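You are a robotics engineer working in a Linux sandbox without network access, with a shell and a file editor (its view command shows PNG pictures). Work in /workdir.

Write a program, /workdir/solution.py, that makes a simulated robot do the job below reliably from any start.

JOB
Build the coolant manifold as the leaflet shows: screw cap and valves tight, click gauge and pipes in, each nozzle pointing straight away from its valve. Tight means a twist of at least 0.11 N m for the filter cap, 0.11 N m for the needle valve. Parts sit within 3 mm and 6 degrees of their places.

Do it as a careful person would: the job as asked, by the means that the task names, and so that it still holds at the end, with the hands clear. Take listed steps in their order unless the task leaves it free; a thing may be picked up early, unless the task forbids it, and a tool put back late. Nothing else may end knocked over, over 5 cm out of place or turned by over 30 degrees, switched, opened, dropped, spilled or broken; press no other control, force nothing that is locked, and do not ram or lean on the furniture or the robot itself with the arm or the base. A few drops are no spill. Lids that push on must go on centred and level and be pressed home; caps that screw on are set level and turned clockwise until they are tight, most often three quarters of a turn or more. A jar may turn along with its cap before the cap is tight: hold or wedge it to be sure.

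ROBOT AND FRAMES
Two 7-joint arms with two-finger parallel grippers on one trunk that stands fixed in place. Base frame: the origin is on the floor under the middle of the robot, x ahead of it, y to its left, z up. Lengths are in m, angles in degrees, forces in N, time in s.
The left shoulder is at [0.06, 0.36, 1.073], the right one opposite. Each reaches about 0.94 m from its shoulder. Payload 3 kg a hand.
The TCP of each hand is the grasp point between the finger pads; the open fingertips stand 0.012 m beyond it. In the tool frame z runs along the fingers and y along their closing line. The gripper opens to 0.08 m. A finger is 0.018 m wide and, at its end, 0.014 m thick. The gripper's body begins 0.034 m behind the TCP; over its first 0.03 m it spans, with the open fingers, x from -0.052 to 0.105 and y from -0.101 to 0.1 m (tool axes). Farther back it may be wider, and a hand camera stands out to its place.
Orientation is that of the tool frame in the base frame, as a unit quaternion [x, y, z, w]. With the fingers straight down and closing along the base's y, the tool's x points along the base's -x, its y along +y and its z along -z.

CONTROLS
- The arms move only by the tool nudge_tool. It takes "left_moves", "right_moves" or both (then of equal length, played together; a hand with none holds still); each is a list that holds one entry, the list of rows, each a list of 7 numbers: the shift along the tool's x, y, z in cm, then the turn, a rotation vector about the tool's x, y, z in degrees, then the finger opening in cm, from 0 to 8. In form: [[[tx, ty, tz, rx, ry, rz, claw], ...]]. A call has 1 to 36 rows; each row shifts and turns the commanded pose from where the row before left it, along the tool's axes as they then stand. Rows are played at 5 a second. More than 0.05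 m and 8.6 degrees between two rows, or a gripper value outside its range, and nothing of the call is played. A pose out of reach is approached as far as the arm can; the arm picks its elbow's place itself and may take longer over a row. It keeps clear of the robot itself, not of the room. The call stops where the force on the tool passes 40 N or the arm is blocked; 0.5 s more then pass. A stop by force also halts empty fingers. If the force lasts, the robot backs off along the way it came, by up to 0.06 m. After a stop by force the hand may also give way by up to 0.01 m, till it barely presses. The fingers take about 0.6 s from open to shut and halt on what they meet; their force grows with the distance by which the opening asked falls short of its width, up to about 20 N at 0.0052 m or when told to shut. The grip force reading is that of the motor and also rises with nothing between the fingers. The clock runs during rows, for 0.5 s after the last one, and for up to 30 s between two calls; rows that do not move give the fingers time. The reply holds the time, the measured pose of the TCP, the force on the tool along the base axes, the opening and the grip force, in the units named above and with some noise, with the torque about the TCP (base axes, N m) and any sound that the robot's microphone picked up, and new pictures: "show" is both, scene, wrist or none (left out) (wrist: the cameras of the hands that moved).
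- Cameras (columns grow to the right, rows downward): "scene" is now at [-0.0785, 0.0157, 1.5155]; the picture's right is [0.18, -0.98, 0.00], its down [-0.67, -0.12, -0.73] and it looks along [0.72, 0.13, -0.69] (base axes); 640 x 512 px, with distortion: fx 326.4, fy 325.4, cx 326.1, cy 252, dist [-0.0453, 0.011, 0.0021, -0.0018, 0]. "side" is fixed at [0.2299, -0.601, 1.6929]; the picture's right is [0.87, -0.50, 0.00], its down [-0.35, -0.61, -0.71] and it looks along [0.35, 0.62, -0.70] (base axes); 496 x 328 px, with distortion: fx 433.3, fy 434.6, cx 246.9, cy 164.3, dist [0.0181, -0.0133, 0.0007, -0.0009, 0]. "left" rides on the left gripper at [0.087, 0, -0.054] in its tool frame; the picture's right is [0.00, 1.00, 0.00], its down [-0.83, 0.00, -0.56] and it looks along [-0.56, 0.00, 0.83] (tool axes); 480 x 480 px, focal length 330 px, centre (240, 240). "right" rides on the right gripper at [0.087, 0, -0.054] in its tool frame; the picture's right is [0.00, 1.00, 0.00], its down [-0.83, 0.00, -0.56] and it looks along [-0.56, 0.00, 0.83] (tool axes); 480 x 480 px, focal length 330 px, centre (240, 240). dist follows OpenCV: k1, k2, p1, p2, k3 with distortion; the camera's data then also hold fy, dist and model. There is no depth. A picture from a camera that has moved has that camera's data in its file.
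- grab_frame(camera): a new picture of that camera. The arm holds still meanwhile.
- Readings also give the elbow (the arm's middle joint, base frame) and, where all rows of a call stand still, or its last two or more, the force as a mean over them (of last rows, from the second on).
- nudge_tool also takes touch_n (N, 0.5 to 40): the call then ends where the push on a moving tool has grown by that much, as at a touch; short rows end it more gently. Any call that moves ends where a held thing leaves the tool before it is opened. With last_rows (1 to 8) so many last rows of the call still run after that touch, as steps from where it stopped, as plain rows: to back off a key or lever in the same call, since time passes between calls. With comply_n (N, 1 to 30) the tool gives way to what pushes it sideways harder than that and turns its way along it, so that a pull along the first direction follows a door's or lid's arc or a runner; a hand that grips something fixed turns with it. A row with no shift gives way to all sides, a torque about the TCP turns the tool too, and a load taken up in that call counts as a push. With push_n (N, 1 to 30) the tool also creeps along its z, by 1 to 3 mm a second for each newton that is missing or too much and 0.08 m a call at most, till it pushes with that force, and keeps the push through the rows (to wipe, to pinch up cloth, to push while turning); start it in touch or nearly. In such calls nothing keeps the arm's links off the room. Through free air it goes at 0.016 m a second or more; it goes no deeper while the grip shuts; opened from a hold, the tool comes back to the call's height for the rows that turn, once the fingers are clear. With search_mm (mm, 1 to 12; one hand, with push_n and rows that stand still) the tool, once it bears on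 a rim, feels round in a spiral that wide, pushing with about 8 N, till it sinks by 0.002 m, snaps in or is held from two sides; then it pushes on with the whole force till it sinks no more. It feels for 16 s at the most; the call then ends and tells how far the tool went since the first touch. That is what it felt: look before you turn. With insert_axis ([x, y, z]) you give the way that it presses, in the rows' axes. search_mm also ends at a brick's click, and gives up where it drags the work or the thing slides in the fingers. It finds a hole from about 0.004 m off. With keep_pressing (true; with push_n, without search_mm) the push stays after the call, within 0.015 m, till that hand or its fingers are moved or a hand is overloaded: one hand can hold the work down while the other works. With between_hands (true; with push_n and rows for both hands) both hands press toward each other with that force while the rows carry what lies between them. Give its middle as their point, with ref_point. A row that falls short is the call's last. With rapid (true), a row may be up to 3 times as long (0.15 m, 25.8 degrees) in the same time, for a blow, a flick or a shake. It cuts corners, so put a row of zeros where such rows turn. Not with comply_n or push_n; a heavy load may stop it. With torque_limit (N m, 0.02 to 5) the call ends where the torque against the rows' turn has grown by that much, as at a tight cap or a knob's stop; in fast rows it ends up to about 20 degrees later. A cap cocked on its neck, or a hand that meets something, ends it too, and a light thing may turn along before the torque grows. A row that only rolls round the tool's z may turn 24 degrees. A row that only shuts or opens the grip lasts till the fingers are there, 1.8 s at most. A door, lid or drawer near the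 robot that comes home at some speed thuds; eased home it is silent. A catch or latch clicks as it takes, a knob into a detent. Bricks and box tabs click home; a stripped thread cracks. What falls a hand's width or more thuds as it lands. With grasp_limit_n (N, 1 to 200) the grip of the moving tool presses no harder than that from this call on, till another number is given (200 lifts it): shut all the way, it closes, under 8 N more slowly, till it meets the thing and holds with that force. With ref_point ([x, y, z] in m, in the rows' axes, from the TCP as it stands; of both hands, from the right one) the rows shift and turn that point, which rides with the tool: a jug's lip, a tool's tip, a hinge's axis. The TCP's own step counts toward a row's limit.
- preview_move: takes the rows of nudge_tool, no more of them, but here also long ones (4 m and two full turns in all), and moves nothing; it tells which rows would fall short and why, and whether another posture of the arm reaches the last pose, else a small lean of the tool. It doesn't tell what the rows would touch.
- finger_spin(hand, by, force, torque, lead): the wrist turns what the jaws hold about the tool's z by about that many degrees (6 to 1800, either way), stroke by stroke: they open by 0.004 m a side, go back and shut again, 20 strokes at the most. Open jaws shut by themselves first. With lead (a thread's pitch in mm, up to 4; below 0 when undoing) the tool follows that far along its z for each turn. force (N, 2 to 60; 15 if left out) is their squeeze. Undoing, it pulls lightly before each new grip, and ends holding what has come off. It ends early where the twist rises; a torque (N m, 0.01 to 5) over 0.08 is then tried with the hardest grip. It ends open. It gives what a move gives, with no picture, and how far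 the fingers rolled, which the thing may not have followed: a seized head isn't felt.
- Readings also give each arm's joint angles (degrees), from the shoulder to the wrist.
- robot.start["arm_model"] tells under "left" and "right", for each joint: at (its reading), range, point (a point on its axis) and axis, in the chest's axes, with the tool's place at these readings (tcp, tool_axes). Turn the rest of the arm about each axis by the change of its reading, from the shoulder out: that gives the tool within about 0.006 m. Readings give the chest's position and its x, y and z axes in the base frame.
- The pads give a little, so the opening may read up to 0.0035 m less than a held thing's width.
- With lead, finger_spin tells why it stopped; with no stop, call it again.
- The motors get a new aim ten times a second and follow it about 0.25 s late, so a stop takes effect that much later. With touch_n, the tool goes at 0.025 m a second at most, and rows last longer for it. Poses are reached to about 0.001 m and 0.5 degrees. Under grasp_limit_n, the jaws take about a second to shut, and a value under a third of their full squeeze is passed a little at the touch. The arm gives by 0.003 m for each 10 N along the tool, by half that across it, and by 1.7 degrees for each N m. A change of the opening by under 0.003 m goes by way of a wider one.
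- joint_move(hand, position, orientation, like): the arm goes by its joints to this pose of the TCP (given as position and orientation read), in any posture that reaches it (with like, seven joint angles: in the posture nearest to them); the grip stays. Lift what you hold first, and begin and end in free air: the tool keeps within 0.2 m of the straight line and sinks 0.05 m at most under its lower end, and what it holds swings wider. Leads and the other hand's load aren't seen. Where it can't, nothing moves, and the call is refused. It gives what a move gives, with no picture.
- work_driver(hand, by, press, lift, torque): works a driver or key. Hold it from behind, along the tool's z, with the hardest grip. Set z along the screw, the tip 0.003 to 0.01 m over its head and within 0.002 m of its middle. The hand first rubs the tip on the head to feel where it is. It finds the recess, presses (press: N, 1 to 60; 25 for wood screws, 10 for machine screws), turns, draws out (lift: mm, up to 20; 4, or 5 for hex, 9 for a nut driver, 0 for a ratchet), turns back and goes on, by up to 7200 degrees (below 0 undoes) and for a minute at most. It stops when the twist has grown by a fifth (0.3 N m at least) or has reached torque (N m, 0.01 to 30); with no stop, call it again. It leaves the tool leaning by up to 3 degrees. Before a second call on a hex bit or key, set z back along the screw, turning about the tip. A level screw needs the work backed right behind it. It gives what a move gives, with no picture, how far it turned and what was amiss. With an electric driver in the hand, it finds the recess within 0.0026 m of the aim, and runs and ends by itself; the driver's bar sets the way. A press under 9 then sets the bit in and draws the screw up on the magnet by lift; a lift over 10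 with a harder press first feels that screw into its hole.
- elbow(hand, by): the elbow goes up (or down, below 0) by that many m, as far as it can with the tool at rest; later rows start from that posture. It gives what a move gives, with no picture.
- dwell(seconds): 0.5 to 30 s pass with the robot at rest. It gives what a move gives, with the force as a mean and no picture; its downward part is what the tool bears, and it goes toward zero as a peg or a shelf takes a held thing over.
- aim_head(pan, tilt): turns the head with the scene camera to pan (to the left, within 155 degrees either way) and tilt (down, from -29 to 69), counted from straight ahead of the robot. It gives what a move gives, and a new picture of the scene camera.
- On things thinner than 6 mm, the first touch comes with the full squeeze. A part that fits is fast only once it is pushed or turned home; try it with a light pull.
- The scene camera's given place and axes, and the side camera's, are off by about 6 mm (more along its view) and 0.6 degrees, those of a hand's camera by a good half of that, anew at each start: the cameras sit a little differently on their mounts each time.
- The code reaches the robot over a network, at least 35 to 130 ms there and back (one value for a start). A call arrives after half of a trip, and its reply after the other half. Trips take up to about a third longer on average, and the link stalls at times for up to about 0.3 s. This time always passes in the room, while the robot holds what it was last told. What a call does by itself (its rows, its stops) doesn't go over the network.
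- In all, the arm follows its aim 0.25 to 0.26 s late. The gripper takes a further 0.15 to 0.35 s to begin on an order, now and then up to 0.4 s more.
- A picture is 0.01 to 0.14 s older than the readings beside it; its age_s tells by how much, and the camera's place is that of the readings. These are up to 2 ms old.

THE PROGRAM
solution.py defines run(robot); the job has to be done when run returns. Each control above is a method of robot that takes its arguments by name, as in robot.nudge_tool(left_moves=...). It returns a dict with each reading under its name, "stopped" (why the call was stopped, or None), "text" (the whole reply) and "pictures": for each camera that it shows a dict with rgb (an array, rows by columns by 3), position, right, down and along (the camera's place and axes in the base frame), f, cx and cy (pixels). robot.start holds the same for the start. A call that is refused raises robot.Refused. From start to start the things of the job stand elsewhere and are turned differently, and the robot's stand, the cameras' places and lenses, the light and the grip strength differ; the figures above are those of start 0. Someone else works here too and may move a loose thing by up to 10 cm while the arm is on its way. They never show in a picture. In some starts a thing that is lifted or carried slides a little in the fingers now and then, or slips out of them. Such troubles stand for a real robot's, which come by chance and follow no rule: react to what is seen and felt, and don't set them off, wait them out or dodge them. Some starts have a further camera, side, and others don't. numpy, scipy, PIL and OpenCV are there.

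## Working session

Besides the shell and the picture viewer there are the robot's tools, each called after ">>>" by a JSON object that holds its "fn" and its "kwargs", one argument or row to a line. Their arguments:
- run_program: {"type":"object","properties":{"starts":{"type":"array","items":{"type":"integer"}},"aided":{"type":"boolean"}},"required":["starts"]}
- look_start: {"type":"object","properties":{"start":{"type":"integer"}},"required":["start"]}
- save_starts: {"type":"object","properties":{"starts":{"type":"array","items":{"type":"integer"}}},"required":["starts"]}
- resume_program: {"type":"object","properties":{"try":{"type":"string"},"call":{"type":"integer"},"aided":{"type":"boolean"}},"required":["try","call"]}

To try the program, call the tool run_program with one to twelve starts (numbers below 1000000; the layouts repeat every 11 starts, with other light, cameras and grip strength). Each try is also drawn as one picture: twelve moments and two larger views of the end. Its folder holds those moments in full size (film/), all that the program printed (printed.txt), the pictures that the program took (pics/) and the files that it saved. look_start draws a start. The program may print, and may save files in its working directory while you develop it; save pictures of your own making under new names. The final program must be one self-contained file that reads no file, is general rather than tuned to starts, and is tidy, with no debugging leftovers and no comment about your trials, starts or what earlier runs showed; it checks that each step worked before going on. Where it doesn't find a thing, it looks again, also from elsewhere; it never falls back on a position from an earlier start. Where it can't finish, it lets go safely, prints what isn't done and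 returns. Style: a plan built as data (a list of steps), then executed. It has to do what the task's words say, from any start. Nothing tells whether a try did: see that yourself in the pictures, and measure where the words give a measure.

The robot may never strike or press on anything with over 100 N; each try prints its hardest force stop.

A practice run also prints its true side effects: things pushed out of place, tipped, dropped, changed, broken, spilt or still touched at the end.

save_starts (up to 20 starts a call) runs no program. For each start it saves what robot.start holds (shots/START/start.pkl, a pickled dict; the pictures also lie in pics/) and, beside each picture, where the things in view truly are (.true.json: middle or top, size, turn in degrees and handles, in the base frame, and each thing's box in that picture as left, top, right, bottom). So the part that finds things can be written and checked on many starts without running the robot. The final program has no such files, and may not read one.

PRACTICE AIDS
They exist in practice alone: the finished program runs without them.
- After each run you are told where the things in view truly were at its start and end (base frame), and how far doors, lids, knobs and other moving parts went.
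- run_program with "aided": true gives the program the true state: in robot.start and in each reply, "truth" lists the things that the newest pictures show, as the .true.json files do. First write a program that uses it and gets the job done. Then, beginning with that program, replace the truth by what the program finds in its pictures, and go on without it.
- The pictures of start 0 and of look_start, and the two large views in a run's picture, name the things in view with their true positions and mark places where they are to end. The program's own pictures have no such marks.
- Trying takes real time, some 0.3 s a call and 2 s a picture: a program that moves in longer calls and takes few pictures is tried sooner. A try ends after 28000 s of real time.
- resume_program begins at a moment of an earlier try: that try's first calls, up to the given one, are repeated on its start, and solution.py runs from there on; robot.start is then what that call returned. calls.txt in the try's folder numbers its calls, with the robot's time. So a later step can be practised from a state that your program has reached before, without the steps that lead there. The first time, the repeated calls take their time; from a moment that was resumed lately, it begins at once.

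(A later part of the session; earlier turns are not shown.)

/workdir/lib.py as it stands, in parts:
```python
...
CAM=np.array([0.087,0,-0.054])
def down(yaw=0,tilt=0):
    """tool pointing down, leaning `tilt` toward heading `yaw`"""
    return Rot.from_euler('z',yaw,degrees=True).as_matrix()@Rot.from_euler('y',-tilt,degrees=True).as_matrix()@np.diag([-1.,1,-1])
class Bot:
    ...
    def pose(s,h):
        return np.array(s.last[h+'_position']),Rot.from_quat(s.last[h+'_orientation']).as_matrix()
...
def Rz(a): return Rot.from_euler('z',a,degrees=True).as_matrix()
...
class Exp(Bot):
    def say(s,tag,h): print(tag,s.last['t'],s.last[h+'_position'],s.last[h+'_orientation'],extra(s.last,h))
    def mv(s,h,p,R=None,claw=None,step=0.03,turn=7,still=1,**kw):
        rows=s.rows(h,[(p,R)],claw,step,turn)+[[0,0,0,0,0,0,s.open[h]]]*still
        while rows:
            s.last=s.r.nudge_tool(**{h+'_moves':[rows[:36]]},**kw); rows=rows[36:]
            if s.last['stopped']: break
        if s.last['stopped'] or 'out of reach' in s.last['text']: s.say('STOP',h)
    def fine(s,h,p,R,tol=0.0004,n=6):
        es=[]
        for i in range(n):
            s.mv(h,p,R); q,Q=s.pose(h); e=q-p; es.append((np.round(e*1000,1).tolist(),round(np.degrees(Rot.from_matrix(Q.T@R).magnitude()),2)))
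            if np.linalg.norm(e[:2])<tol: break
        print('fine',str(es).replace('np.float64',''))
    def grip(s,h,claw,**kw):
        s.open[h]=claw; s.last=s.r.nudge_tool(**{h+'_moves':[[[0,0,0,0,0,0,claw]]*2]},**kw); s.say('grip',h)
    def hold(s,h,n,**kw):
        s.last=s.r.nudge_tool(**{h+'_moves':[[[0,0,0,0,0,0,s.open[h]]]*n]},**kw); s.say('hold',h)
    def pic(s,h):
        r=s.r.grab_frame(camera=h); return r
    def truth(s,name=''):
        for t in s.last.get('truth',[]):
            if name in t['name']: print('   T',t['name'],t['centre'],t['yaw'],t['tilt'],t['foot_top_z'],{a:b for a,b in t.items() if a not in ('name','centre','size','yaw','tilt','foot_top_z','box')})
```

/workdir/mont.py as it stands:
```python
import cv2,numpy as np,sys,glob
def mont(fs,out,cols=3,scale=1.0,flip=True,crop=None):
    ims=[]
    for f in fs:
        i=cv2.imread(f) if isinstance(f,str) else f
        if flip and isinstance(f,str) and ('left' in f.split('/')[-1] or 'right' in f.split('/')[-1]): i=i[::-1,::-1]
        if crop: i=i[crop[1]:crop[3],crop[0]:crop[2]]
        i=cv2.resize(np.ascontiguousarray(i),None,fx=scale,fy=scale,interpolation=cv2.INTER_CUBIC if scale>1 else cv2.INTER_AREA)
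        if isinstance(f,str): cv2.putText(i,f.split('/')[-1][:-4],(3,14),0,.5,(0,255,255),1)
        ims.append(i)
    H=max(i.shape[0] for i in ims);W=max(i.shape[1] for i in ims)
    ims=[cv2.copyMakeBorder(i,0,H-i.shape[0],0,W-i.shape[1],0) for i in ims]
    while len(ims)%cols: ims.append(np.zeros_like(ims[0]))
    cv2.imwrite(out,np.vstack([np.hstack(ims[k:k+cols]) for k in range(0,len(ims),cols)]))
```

```bash
cd /workdir; grep -v "needle valve \[0.\(592\|737\)\|holder" runs/006_start1/printed.txt | head -48 | sed 's/ force: \[[^]]*\] | mean/ mean/; s/ | grip_force: [0-9.]*//; s/the force on the tool changed.*/TOUCH/' | cut -c1-300 ; python3 -c "
from mont import *
fs=sorted(f for f in glob.glob('runs/006_start1/pics/*.png') if '000_' not in f);print(len(fs))
mont(fs[4:-1],'/tmp/m0.png',7,1.0,crop=(120,20,360,330))
"
```

```text
spin0.14 187.7 [0.5981, 0.0224, 0.7974] [0.85, 0.526, 0.005, -0.001] mean force: [-0.12, 0.01, 0.1] | ft_torque: [-0.03, 0.0, -0.04] | width: 0.0325 | fingers rolled: 1.0 | strokes: 2 | stopped: the twist at the wrist rose to the torque asked for
hold 189.6 [0.5981, 0.0225, 0.7974] [0.85, 0.526, 0.005, -0.001] mean force: [0.08, -0.08, 0.11] | ft_torque: [0.02, 0.02, 0.01] | width: 0.0208
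   T needle valve [0.598, 0.024, 0.779] -34.0 0 [0.76, 0.797] {}
   T manifold block [0.616, 0.005, 0.759] 89.0 0 [0.74, 0.778] {}
spin0.20 209.7 [0.5987, 0.024, 0.798] [0.852, 0.524, 0.006, -0.002] mean force: [-0.15, -0.28, -0.01] | ft_torque: [0.01, 0.0, -0.01] | width: 0.0327 | fingers rolled: 180.0 | strokes: 3
hold 211.6 [0.5987, 0.024, 0.798] [0.852, 0.524, 0.006, -0.002] mean force: [-0.29, 0.02, 0.02] | ft_torque: [0.02, -0.01, 0.01] | width: 0.0209
   T needle valve [0.599, 0.024, 0.779] -34.0 0 [0.76, 0.797] {}
   T manifold block [0.616, 0.005, 0.759] 89.0 0 [0.74, 0.778] {}
spin0.30 231.7 [0.5992, 0.0243, 0.798] [0.851, 0.525, 0.01, -0.001] mean force: [0.11, 0.05, -0.11] | ft_torque: [0.0, -0.01, 0.05] | width: 0.0324 | fingers rolled: 180.0 | strokes: 3
hold 233.7 [0.5992, 0.0243, 0.798] [0.851, 0.525, 0.009, -0.002] mean force: [-0.05, 0.17, -0.08] | ft_torque: [0.01, -0.01, 0.0] | width: 0.021
   T needle valve [0.599, 0.024, 0.779] -34.0 0 [0.76, 0.797] {}
   T manifold block [0.617, 0.005, 0.759] 89.0 0 [0.74, 0.778] {}
grip 235.1 [0.5992, 0.0243, 0.798] [0.851, 0.525, 0.01, -0.001] mean force: [0.25, -0.11, -0.12] | ft_torque: [0.0, 0.0, 0.03] | width: 0.04
hold 241.7 [0.5988, 0.0241, 0.9181] [-0.002, 1.0, 0.001, -0.003] mean force: [0.04, 0.1, -0.02] | ft_torque: [0.01, 0.0, 0.0] | width: 0.04
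   T manifold block [0.617, 0.005, 0.759] 89.0 0 [0.74, 0.778] {}
fine [([1.1, -0.9, 0.3], (0.34)), ([-0.6, 0.4, -0.1], (0.26)), ([-0.1, -0.8, 1.1], (0.34)), ([-1.6, 0.3, 0.0], (0.23)), ([0.3, 0.3, -0.1], (0.26)), ([0.9, -0.2, 0.4], (0.38))]
grip 256.6 [0.6778, 0.5697, 0.7884] [0.001, 1.0, 0.003, -0.001] mean force: [-0.04, -0.06, 0.05] | ft_torque: [-0.05, 0.02, 0.06] | width: 0.0392
hold 259.5 [0.6799, 0.5702, 0.902] [0.001, 1.0, -0.002, 0.001] mean force: [-0.08, -0.08, -0.68] | ft_torque: [0.01, -0.02, -0.03] | width: 0.0392
show 267.4 [0.496, 0.1002, 0.945] [0.706, 0.708, 0.001, -0.002] force: [0.1, 0.0, -1.1] | ft_torque: [-0.02, 0.0, -0.01] | width: 0.0392
fine [([-0.9, -0.0, 2.2], (0.16)), ([0.3, -0.1, -0.0], (0.16))]
STOP 279.2 [0.6166, -0.0196, 0.8064] [-0.001, 1.0, -0.001, -0.002] force: [-0.8, 0.0, -2.7] | ft_torque: [0.16, 0.01, 0.0] | width: 0.0392 | heard: snap | stopped in row 9 (left hand): TOUCH
hold 280.4 [0.6171, -0.0198, 0.8064] [-0.002, 1.0, 0.0, -0.002] mean force: [-2.13, 1.04, -1.68] | ft_torque: [0.17, -0.05, 0.07] | width: 0.0392
STOP 282.0 [0.6172, -0.0198, 0.8066] [-0.002, 1.0, 0.0, -0.001] force: [-0.9, -1.1, -0.6] | ft_torque: [0.02, -0.05, 0.04] | width: 0.0392 | stopped in row 5 (left hand): TOUCH
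hold 283.1 [0.6172, -0.0197, 0.8066] [-0.002, 1.0, -0.001, -0.001] mean force: [-0.37, -0.7, -0.21] | ft_torque: [0.27, -0.04, 0.27] | width: 0.0392
STOP 284.7 [0.6173, -0.0197, 0.8065] [0.0, 1.0, -0.002, -0.001] force: [0.3, -0.9, -0.1] | ft_torque: [0.25, -0.01, 0.22] | width: 0.0392 | stopped in row 5 (left hand): TOUCH
hold 285.9 [0.6173, -0.0197, 0.8065] [0.0, 1.0, -0.002, -0.001] mean force: [0.17, -1.15, -0.25] | ft_torque: [0.22, -0.01, 0.23] | width: 0.0392
STOP 287.5 [0.6172, -0.0197, 0.8065] [0.0, 1.0, -0.002, -0.001] force: [0.0, -1.0, -0.4] | ft_torque: [0.28, 0.01, 0.27] | width: 0.0392 | stopped in row 6 (left hand): TOUCH
hold 288.7 [0.6172, -0.0197, 0.8065] [0.0, 1.0, -0.002, -0.001] mean force: [0.5, -1.04, 0.17] | ft_torque: [0.27, -0.01, 0.3] | width: 0.0392
STOP 289.9 [0.6161, -0.0192, 0.8066] [0.004, 1.0, -0.002, -0.001] force: [-2.3, -0.2, 0.7] | ft_torque: [0.21, 0.01, 0.18] | width: 0.0392 | stopped in row 3 (left hand): TOUCH
hold 291.1 [0.6161, -0.0193, 0.8066] [0.004, 1.0, -0.001, 0.001] mean force: [-3.0, 0.43, 0.24] | ft_torque: [-0.02, 0.14, 0.08] | width: 0.0392
grip 292.4 [0.6174, -0.0195, 0.8066] [0.004, 1.0, -0.001, 0.002] mean force: [-0.42, -0.13, 0.08] | ft_torque: [0.01, 0.0, -0.01] | width: 0.0654
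hold 294.9 [0.6166, -0.0187, 0.9104] [0.0, 1.0, -0.001, 0.001] mean force: [-0.13, 0.4, 0.2] | ft_torque: [-0.03, 0.01, 0.0] | width: 0.0654
   T pressure gauge [0.615, -0.019, 0.784] 41.0 0 [0.758, 0.81] {}
   T manifold block [0.616, 0.006, 0.759] 89.0 0 [0.74, 0.778] {}
fine [([0.3, -0.8, 0.2], (0.41)), ([-0.8, -0.4, 0.0], (0.41)), ([0.7, -0.8, -0.2], (0.32)), ([-0.3, 1.0, 1.2], (0.32)), ([-0.5, 0.9, -0.2], (0.41)), ([0.4, 0.2, -0.3], (0.41))]
grip 311.9 [0.7034, -0.0179, 0.7855] [-0.002, 1.0, 0.003, 0.0] mean force: [-0.25, -0.08, -0.12] | ft_torque: [-0.02, 0.0, -0.01] | width: 0.0216
hold 314.9 [0.701, -0.0191, 0.9008] [0.003, 1.0, 0.003, -0.001] mean force: [-0.29, 0.02, 0.09] | ft_torque: [-0.01, -0.02, 0.01] | width: 0.0216
show 322.1 [0.5023, -0.0998, 0.9499] [-0.707, 0.707, -0.002, -0.002] force: [-0.1, 0.0, -0.1] | ft_torque: [0.01, 0.02, -0.01] | width: 0.0216
fine [([-1.3, -0.1, 1.8], (0.26)), ([-0.4, -0.0, 0.6], (0.26))]
STOP 333.2 [0.6153, -0.0681, 0.8216] [0.002, 1.0, 0.0, -0.001] force: [-2.1, -0.7, 2.0] | ft_torque: [-0.03, 0.12, 0.0] | width: 0.0216 | stopped in row 5 (right hand): TOUCH
hold 334.4 [0.6158, -0.0681, 0.822] [0.002, 1.0, 0.0, -0.003] mean force: [-2.58, -0.28, 0.86] | ft_torque: [-0.02, 0.08, 0.01] | width: 0.0216
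grip 335.8 [0.6163, -0.0681, 0.8224] [0.001, 1.0, 0.001, -0.003] mean force: [-0.97, -0.79, 1.84] | ft_torque: [0.07, 0.0, 0.05] | width: 0.0395
hold 337.9 [0.6143, -0.0688, 0.8679] [0.001, 1.0, 0.001, -0.001] mean force: [0.33, -0.24, -0.15] | ft_torque: [-0.02, -0.02, 0.0] | width: 0.0395
   T gauze strainer [0.615, -0.067, 0.77] 162.0 0 [0.746, 0.794] {}
fine [([0.1, 0.4, 0.6], (0.2)), ([-0.7, -0.4, -0.6], (0.58)), ([0.1, 0.4, 0.6], (0.49)), ([0.2, -0.5, 0.5], (0.2)), ([0.2, -0.5, 0.6], (0.2)), ([0.0, 0.7, -0.8], (0.49))]
grip 350.2 [0.6652, -0.2605, 0.7658] [-0.001, 1.0, -0.004, 0.001] mean force: [-0.12, 0.06, 0.27] | ft_torque: [-0.03, 0.02, -0.02] | width: 0.0376
hold 353.4 [0.6683, -0.2618, 0.8998] [0.0, 1.0, 0.001, -0.001] mean force: [0.14, -0.12, -0.09] | ft_torque: [0.02, 0.02, 0.02] | width: 0.0376
show 360.5 [0.4988, -0.0977, 0.9503] [-0.706, 0.708, 0.0, -0.001] force: [-0.8, 0.5, -0.6] | ft_torque: [0.0, 0.02, 0.0] | width: 0.0376
22
```

View /tmp/m0.png

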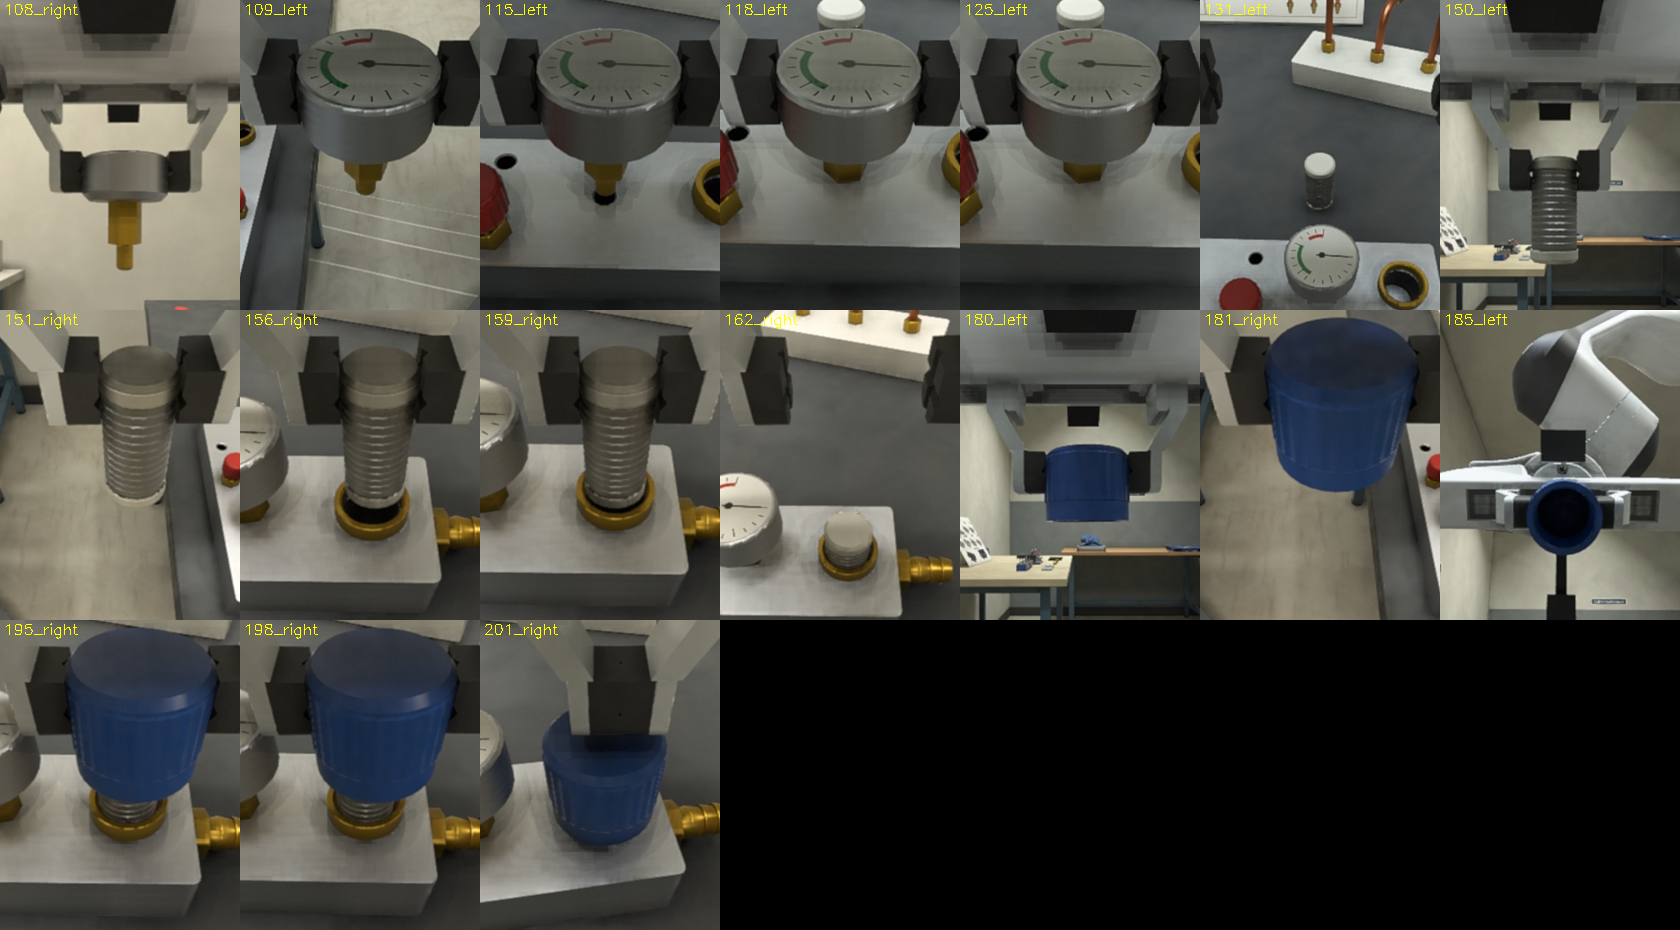

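```bash
cd /workdir
cat > solution.py <<'E'
import sys,os,json
sys.path.insert(0,'/workdir')
from lib import *
def run(robot):
    b=Exp(robot); h='right'; R=down(0)
    b.grip(h,6); N=np.array([0.6155,-0.066,0.77])
    b.mv(h,N+[0,0,0.07],R); b.fine(h,N+[0,0,0.033],R); b.grip(h,0)
    for i in range(5):
        b.last=robot.finger_spin(hand=h,by=360,force=15,torque=0.16,lead=2.0); b.say('spin',h); b.pic(h); b.hold(h,1); b.truth('cap');b.truth('block')
    b.last=robot.finger_spin(hand=h,by=90,force=15,torque=0.25,lead=2.0); b.say('spin',h); b.pic(h); b.hold(h,1); b.truth('cap');b.truth('block')
    b.grip(h,6); p,Q=b.pose(h); b.mv(h,p+[0,0,.1],Q); b.mv(h,p+[0,0,.12],R); b.pic(h); b.hold(h,1); b.truth('block')
    T={t['name']:t for t in b.last['truth']}
    B=T['manifold block']; yaw=B['yaw']; G=np.array([*B['centre'][:2],.77])+Rz(yaw)@[-0.0245,0,0]
    # middle pipe
    a=85-90; S=np.array([0.88,-0.133,0.74])-Rz(a)@[0.0235,0,0]
    R=down(a,35); z=R[:,2]; P=S+[0,0,0.092]
    b.mv(h,P-z*.08,R,claw=3); b.pic(h); b.fine(h,P-z*.03,R); b.mv(h,P,R,step=.01); b.fine(h,P,R); b.pic(h); b.grip(h,0); b.pic(h)
    b.mv(h,P+[0,0,0.03],R,step=.004); b.hold(h,3); b.pic(h);b.mv(h,P+[0,0,0.1],R)
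    R=down(0,35); b.mv(h,[0.62,-0.1,0.98],R)
    Q=down(-90,56); c=np.array([0.63,0.10,0.95]); b.mv('left',c-Q@CAM,Q,claw=8); b.pic('left'); b.say('show',h); b.pic(h); b.truth('pipe')
    b.mv('left',[0.5,0.35,1.0],down(0))
    H=G+Rz(yaw)@[0.090,-0.018,0]; R=down(yaw-90+10,35)
    b.mv(h,H+[0,0,0.12],R); b.fine(h,H+[0,0,0.090],R); b.pic(h)
    b.mv(h,H+[0,0,0.06],R,step=.002,touch_n=3); b.hold(h,3); b.pic(h)
    b.hold(h,10,push_n=10,search_mm=4,insert_axis=(R.T@[0,0,-1]).tolist()); b.pic(h)
    p,R=b.pose(h); b.mv(h,p+[0,0,0.004],R,step=.001,touch_n=5); b.hold(h,3); b.truth('pipe')
    p,R=b.pose(h); b.mv(h,p,Rz(-10)@R,turn=2); b.hold(h,3); b.pic(h); b.truth('middle'); b.truth('block')
    b.grip(h,3); b.mv(h,p-R[:,2]*.08,R); b.pic(h); b.hold(h,1); b.truth('middle'); b.truth('block')
E
```

```text
(no output)
```

>>> {"fn": "resume_program", "kwargs": {
  "try": "006_start1",
  "call": 177,
  "aided": true
}}

```text
start 1: the program ran to its end; ended at 502 s after 78 calls; force stops 4, the hardest at 49 N; side effects: none; picture: runs/007_start1/film.png
truly, at the start (base frame, m): manifold block middle [0.714, 0.155, 0.759], turned 162.0 degrees; gauze strainer middle [0.703, -0.018, 0.764], turned 169.0 degrees; filter cap middle [0.666, -0.261, 0.756], turned 76.0 degrees; pressure gauge middle [0.677, 0.57, 0.766], turned 41.0 degrees; needle valve middle [0.592, 0.494, 0.758], turned -171.0 degrees; short nozzle pipe middle [0.895, -0.091, 0.784], turned 60.0 degrees; needle valve middle [0.622, 0.323, 0.758], turned -34.0 degrees; middle nozzle pipe middle [0.88, -0.133, 0.797], turned 85.0 degrees; needle valve middle [0.737, 0.554, 0.758], turned -68.0 degrees; tall nozzle pipe middle [0.917, -0.036, 0.809], turned 70.0 degrees; valve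 holder middle [0.715, 0.41, 0.75], turned -90.0 degrees
truly, at the end (base frame, m): manifold block middle [0.618, -0.006, 0.759], turned 88.0 degrees; gauze strainer middle [0.605, -0.056, 0.786], turned -115.0 degrees; filter cap middle [0.621, -0.173, 0.76], turned -20.0 degrees; pressure gauge middle [0.617, -0.03, 0.784], turned 41.0 degrees; needle valve middle [0.592, 0.494, 0.758], turned -171.0 degrees; short nozzle pipe middle [0.896, -0.091, 0.784], turned 60.0 degrees; needle valve middle [0.6, 0.014, 0.779], turned -35.0 degrees; middle nozzle pipe middle [0.661, 0.062, 0.8], turned 97.0 degrees; needle valve middle [0.737, 0.554, 0.758], turned -68.0 degrees; tall nozzle pipe middle [0.917, -0.036, 0.809], turned 70.0 degrees; valve holder middle [0.715, 0.41, 0.75], turned -90.0 degrees; pipe holder middle [0.875, -0.079, 0.753], turned -110.0 degrees
; 's line, as far along as the tool got
hold 490.4 [0.6366, 0.0599, 0.837] [-0.065, 0.951, 0.019, 0.3] force: [1.0, -0.6, 1.5] | mean force: [-0.02, -0.5, 1.21] | ft_torque: [-0.03, -0.03, 0.01] | width: 0.0072 | grip_force: 30.8 | stops so far: 4, the hardest at 49 N
hold 492.1 [0.6341, 0.0588, 0.8358] [-0.064, 0.95, 0.02, 0.303] force: [-2.8, -1.2, 1.3] | mean force: [-3.27, -2.31, 6.3] | ft_torque: [0.04, -0.08, -0.01] | width: 0.0072 | grip_force: 30.0 | the right tool went since the first touch: [-0.0027, -0.001, -0.0008] | heard: snap | stops so far: 4, the hardest at 49 N | stopped in row 6 (right hand): it sank and bears again, or is held from two sides; the commanded pose is now the measured one
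STOP 493.7 [0.6351, 0.0586, 0.836] [-0.063, 0.951, 0.02, 0.303] force: [-1.1, 0.6, -1.1] | ft_torque: [0.02, 0.04, -0.06] | width: 0.0072 | grip_force: 29.9 | stops so far: 4, the hardest at 49 N | stopped in row 4 (right hand): the force on the tool changed by as much as was asked; 's line, as far along as the tool got
hold 494.9 [0.6353, 0.0587, 0.836] [-0.064, 0.951, 0.02, 0.302] force: [-3.1, -0.3, 1.0] | mean force: [-2.21, -0.64, -0.29] | ft_torque: [0.03, 0.0, -0.09] | width: 0.0072 | grip_force: 29.9 | stops so far: 4, the hardest at 49 N
   T short nozzle pipe [0.896, -0.091, 0.784] 60.0 2 [0.745, 0.823] {}
   T middle nozzle pipe [0.661, 0.062, 0.8] 97.0 0 [0.75, 0.851] {}
   T tall nozzle pipe [0.917, -0.036, 0.809] 70.0 2 [0.746, 0.873] {}
   T pipe holder [0.875, -0.079, 0.753] -110.0 0 [0.74, 0.767] {}
hold 497.8 [0.6349, 0.0597, 0.8359] [0.017, 0.953, -0.007, 0.304] force: [-0.9, 0.0, 0.2] | mean force: [0.27, 0.3, -0.49] | ft_torque: [-0.24, 0.02, 0.13] | width: 0.0075 | grip_force: 29.9 | stops so far: 4, the hardest at 49 N
   T middle nozzle pipe [0.661, 0.062, 0.8] 97.0 0 [0.75, 0.851] {}
   T manifold block [0.618, -0.006, 0.759] 88.0 0 [0.74, 0.778] {}
grip 499.2 [0.6349, 0.0596, 0.8359] [0.017, 0.953, -0.006, 0.304] force: [0.1, -0.8, -0.4] | mean force: [0.1, -0.22, 0.14] | ft_torque: [-0.01, 0.0, 0.0] | width: 0.0303 | grip_force: 0.2 | stops so far: 4, the hardest at 49 N
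hold 501.5 [0.5897, 0.0515, 0.9024] [-0.062, 0.951, 0.02, 0.303] force: [-0.2, -0.4, -0.6] | mean force: [0.03, -0.1, -0.16] | ft_torque: [0.01, -0.03, 0.0] | width: 0.0303 | grip_force: 0.0 | stops so far: 4, the hardest at 49 N
   T middle nozzle pipe [0.661, 0.062, 0.8] 97.0 0 [0.75, 0.851] {}
   T manifold block [0.618, -0.006, 0.759] 88.0 0 [0.74, 0.778] {}
```

```bash
cd /workdir; cat > pp.sh <<'E'
sed 's/ force: \[[^]]*\] | mean/ mean/; s/ | grip_force: [0-9.]*//; s/the force on the tool changed.*/TOUCH/; s/ | stops so far[^|]*//' "$1" | cut -c1-${2:-260}
E
sh pp.sh runs/007_start1/printed.txt | head -44; tail -2 runs/006_start1/calls.txt; head -3 runs/007_start1/calls.txt;  python3 -c "
from mont import *
fs=sorted(f for f in glob.glob('runs/007_start1/pics/*.png') if '000_' not in f);print(len(fs))
mont(fs[-19:],'/tmp/m0.png',7,.8,crop=(90,0,390,400))
"
```

```text
grip 414.7 [0.6182, -0.0691, 0.82] [-0.637, 0.77, -0.005, 0.002] mean force: [0.01, -0.21, 0.0] | ft_torque: [0.02, 0.02, 0.01] | width: 0.06
STOP 418.9 [0.6144, -0.0671, 0.8223] [-0.002, 1.0, 0.001, 0.001] force: [-0.3, -0.4, 1.4] | ft_torque: [0.04, 0.01, 0.05] | width: 0.0598| stopped in row 3 (right hand): the force on the tool passed its limit at 40 N (the readings are from after the stop); the
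STOP 420.0 [0.6189, -0.0659, 0.8218] [-0.007, 1.0, 0.011, 0.005] force: [2.3, -0.9, 3.5] | ft_torque: [0.11, -0.03, -0.09] | width: 0.0598| stopped in row 2 (right hand): the force on the tool passed its limit at 40 N (the readings are from after the stop); th
STOP 421.8 [0.6203, -0.0654, 0.8211] [-0.005, 1.0, 0.021, 0.006] force: [-0.3, -3.0, 5.6] | ft_torque: [0.09, 0.0, -0.03] | width: 0.062| stopped in row 2 (right hand): the force on the tool passed its limit at 44 N (the readings are from after the stop); the 
STOP 423.7 [0.6216, -0.0655, 0.8204] [0.001, 1.0, 0.029, 0.006] force: [-4.5, -5.7, 20.0] | ft_torque: [0.89, 0.23, 0.18] | width: 0.0594| stopped in row 2 (right hand): the force on the tool passed its limit at 49 N (the readings are from after the stop); the
fine [([-1.1, -1.1, 19.3], (0.28)), ([3.4, 0.1, 18.8], (1.6)), ([3.2, 0.6, 18.1], (2.09)), ([4.8, 0.6, 18.1], (2.57)), ([4.1, 2.2, 18.2], (1.96)), ([6.1, 0.5, 17.4], (3.39))]
grip 425.3 [0.6205, -0.0623, 0.8222] [-0.001, 1.0, 0.018, 0.008] mean force: [0.61, 1.28, 4.88] | ft_torque: [0.08, 0.05, -0.01] | width: 0.0001
spin 427.3 [0.621, -0.0631, 0.823] [-0.001, 1.0, 0.018, 0.007] mean force: [0.07, 0.37, 0.8] | ft_torque: [0.0, 0.01, 0.01] | width: 0.0001| fingers rolled: 0.0 | strokes: 0 | stopped: the jaws are shut, and hold nothing
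hold 428.2 [0.621, -0.0631, 0.823] [-0.001, 1.0, 0.018, 0.007] mean force: [-0.22, 0.39, 0.21] | ft_torque: [0.01, 0.01, 0.02] | width: 0.0001
   T filter cap [0.621, -0.173, 0.76] -20.0 90 [0.733, 0.786] {}
   T manifold block [0.616, -0.006, 0.759] 88.0 0 [0.74, 0.778] {}
spin 430.4 [0.6211, -0.0631, 0.823] [-0.001, 1.0, 0.018, 0.007] mean force: [-0.03, -0.03, -0.05] | ft_torque: [0.01, 0.02, 0.01] | width: 0.0001| fingers rolled: 0.0 | strokes: 0 | stopped: the jaws are shut, and hold nothing
hold 431.3 [0.621, -0.0631, 0.823] [-0.001, 1.0, 0.018, 0.007] mean force: [0.04, -0.04, -0.3] | ft_torque: [-0.03, -0.01, 0.0] | width: 0.0001
   T filter cap [0.621, -0.173, 0.76] -20.0 90 [0.733, 0.786] {}
   T manifold block [0.616, -0.006, 0.759] 88.0 0 [0.74, 0.778] {}
spin 433.3 [0.621, -0.0631, 0.823] [-0.001, 1.0, 0.018, 0.007] mean force: [-0.01, 0.02, 0.03] | ft_torque: [0.0, 0.0, 0.0] | width: 0.0001| fingers rolled: 0.0 | strokes: 0 | stopped: the jaws are shut, and hold nothing
hold 434.2 [0.621, -0.0631, 0.823] [-0.001, 1.0, 0.018, 0.007] mean force: [-0.02, -0.11, -0.23] | ft_torque: [-0.01, 0.03, 0.01] | width: 0.0001
   T filter cap [0.621, -0.173, 0.76] -20.0 90 [0.733, 0.786] {}
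   T manifold block [0.616, -0.006, 0.759] 88.0 0 [0.74, 0.778] {}
spin 436.3 [0.6211, -0.0631, 0.823] [-0.001, 1.0, 0.018, 0.007] mean force: [0.17, 0.0, -0.03] | ft_torque: [0.02, -0.01, -0.01] | width: 0.0001| fingers rolled: 0.0 | strokes: 0 | stopped: the jaws are shut, and hold nothing
hold 437.1 [0.621, -0.0631, 0.823] [-0.001, 1.0, 0.018, 0.007] mean force: [-0.16, -0.07, 0.09] | ft_torque: [0.04, 0.0, -0.04] | width: 0.0001
   T filter cap [0.621, -0.173, 0.76] -20.0 90 [0.733, 0.786] {}
   T manifold block [0.616, -0.006, 0.759] 88.0 0 [0.74, 0.778] {}
spin 439.2 [0.621, -0.0631, 0.823] [-0.001, 1.0, 0.018, 0.007] mean force: [-0.1, 0.04, 0.14] | ft_torque: [-0.05, 0.03, 0.01] | width: 0.0001| fingers rolled: 0.0 | strokes: 0 | stopped: the jaws are shut, and hold nothing
hold 440.1 [0.621, -0.0631, 0.823] [-0.001, 1.0, 0.018, 0.007] mean force: [0.04, 0.24, 0.1] | ft_torque: [0.04, 0.01, -0.03] | width: 0.0001
   T filter cap [0.621, -0.173, 0.76] -20.0 90 [0.733, 0.786] {}
   T manifold block [0.616, -0.006, 0.759] 88.0 0 [0.74, 0.778] {}
spin 442.1 [0.621, -0.0631, 0.823] [-0.001, 1.0, 0.018, 0.007] mean force: [0.05, 0.04, 0.02] | ft_torque: [0.0, 0.03, 0.04] | width: 0.0001| fingers rolled: 0.0 | strokes: 0 | stopped: the jaws are shut, and hold nothing
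hold 443.0 [0.621, -0.0631, 0.823] [-0.001, 1.0, 0.018, 0.007] mean force: [0.12, -0.24, -0.02] | ft_torque: [-0.01, -0.03, 0.01] | width: 0.0001
   T filter cap [0.621, -0.173, 0.76] -20.0 90 [0.733, 0.786] {}
   T manifold block [0.616, -0.006, 0.759] 88.0 0 [0.74, 0.778] {}
grip 444.6 [0.621, -0.0631, 0.823] [-0.001, 1.0, 0.018, 0.007] mean force: [-0.12, 0.02, -0.1] | ft_torque: [0.02, -0.02, 0.03] | width: 0.0601
hold 448.0 [0.6213, -0.064, 0.9447] [-0.001, 1.0, 0.002, 0.0] mean force: [-0.06, 0.27, -0.15] | ft_torque: [0.0, 0.0, 0.03] | width: 0.0601
   T manifold block [0.616, -0.006, 0.759] 88.0 0 [0.74, 0.778] {}
fine [([-0.7, -1.4, 2.6], (0.2)), ([0.1, 0.7, -0.1], (0.2)), ([-0.0, -0.2, -0.2], (0.2))]
fine [([0.4, -0.1, -0.8], (0.1)), ([0.6, 0.1, 0.3], (0.1)), ([-0.5, -0.2, 0.0], (0.43)), ([-0.6, -0.1, -0.1], (0.07)), ([-0.6, -0.2, -0.1], (0.07)), ([-0.6, 1.0, 1.2], (0.07))]
grip 462.2 [0.856, -0.1301, 0.8331] [0.042, 0.953, -0.013, 0.301] mean force: [0.14, -0.05, 0.05] | ft_torque: [-0.01, 0.01, 0.01] | width: 0.0072
hold 465.9 [0.8561, -0.1309, 0.8612] [0.042, 0.953, -0.013, 0.301] mean force: [-0.18, 0.09, -0.17] | ft_torque: [0.01, -0.01, 0.03] | width: 0.0072
show 473.7 [0.6217, -0.0994, 0.9815] [0.003, 0.954, 0.002, 0.299] force: [0.0, 0.2, 0.4] | ft_torque: [0.0, 0.01, 0.02] | width: 0.0072
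   T short nozzle pipe [0.896, -0.091, 0.784] 60.0 2 [0.745, 0.823] {}
   T middle nozzle pipe [0.646, -0.1, 0.945] 89.0 3 [0.893, 0.996] {}
   T tall nozzle pipe [0.917, -0.036, 0.809] 70.0 2 [0.746, 0.873] {}
   T pipe holder [0.875, -0.079, 0.753] -110.0 0 [0.74, 0.767] {}
fine [([-1.5, -1.3, -0.3], (0.31)), ([0.0, 0.5, -0.1], (0.24)), ([0.0, 0.5, -0.3], (0.31)), ([1.0, -0.5, 0.1], (0.29)), ([0.8, -0.6, -1.2], (0.29)), ([0.1, 0.2, 0.7], (0.21))]
176 409.3 s grab_frame
177 410.1 s nudge_tool
1 3.6 s nudge_tool
2 4.9 s nudge_tool
3 5.9 s nudge_tool
18
```

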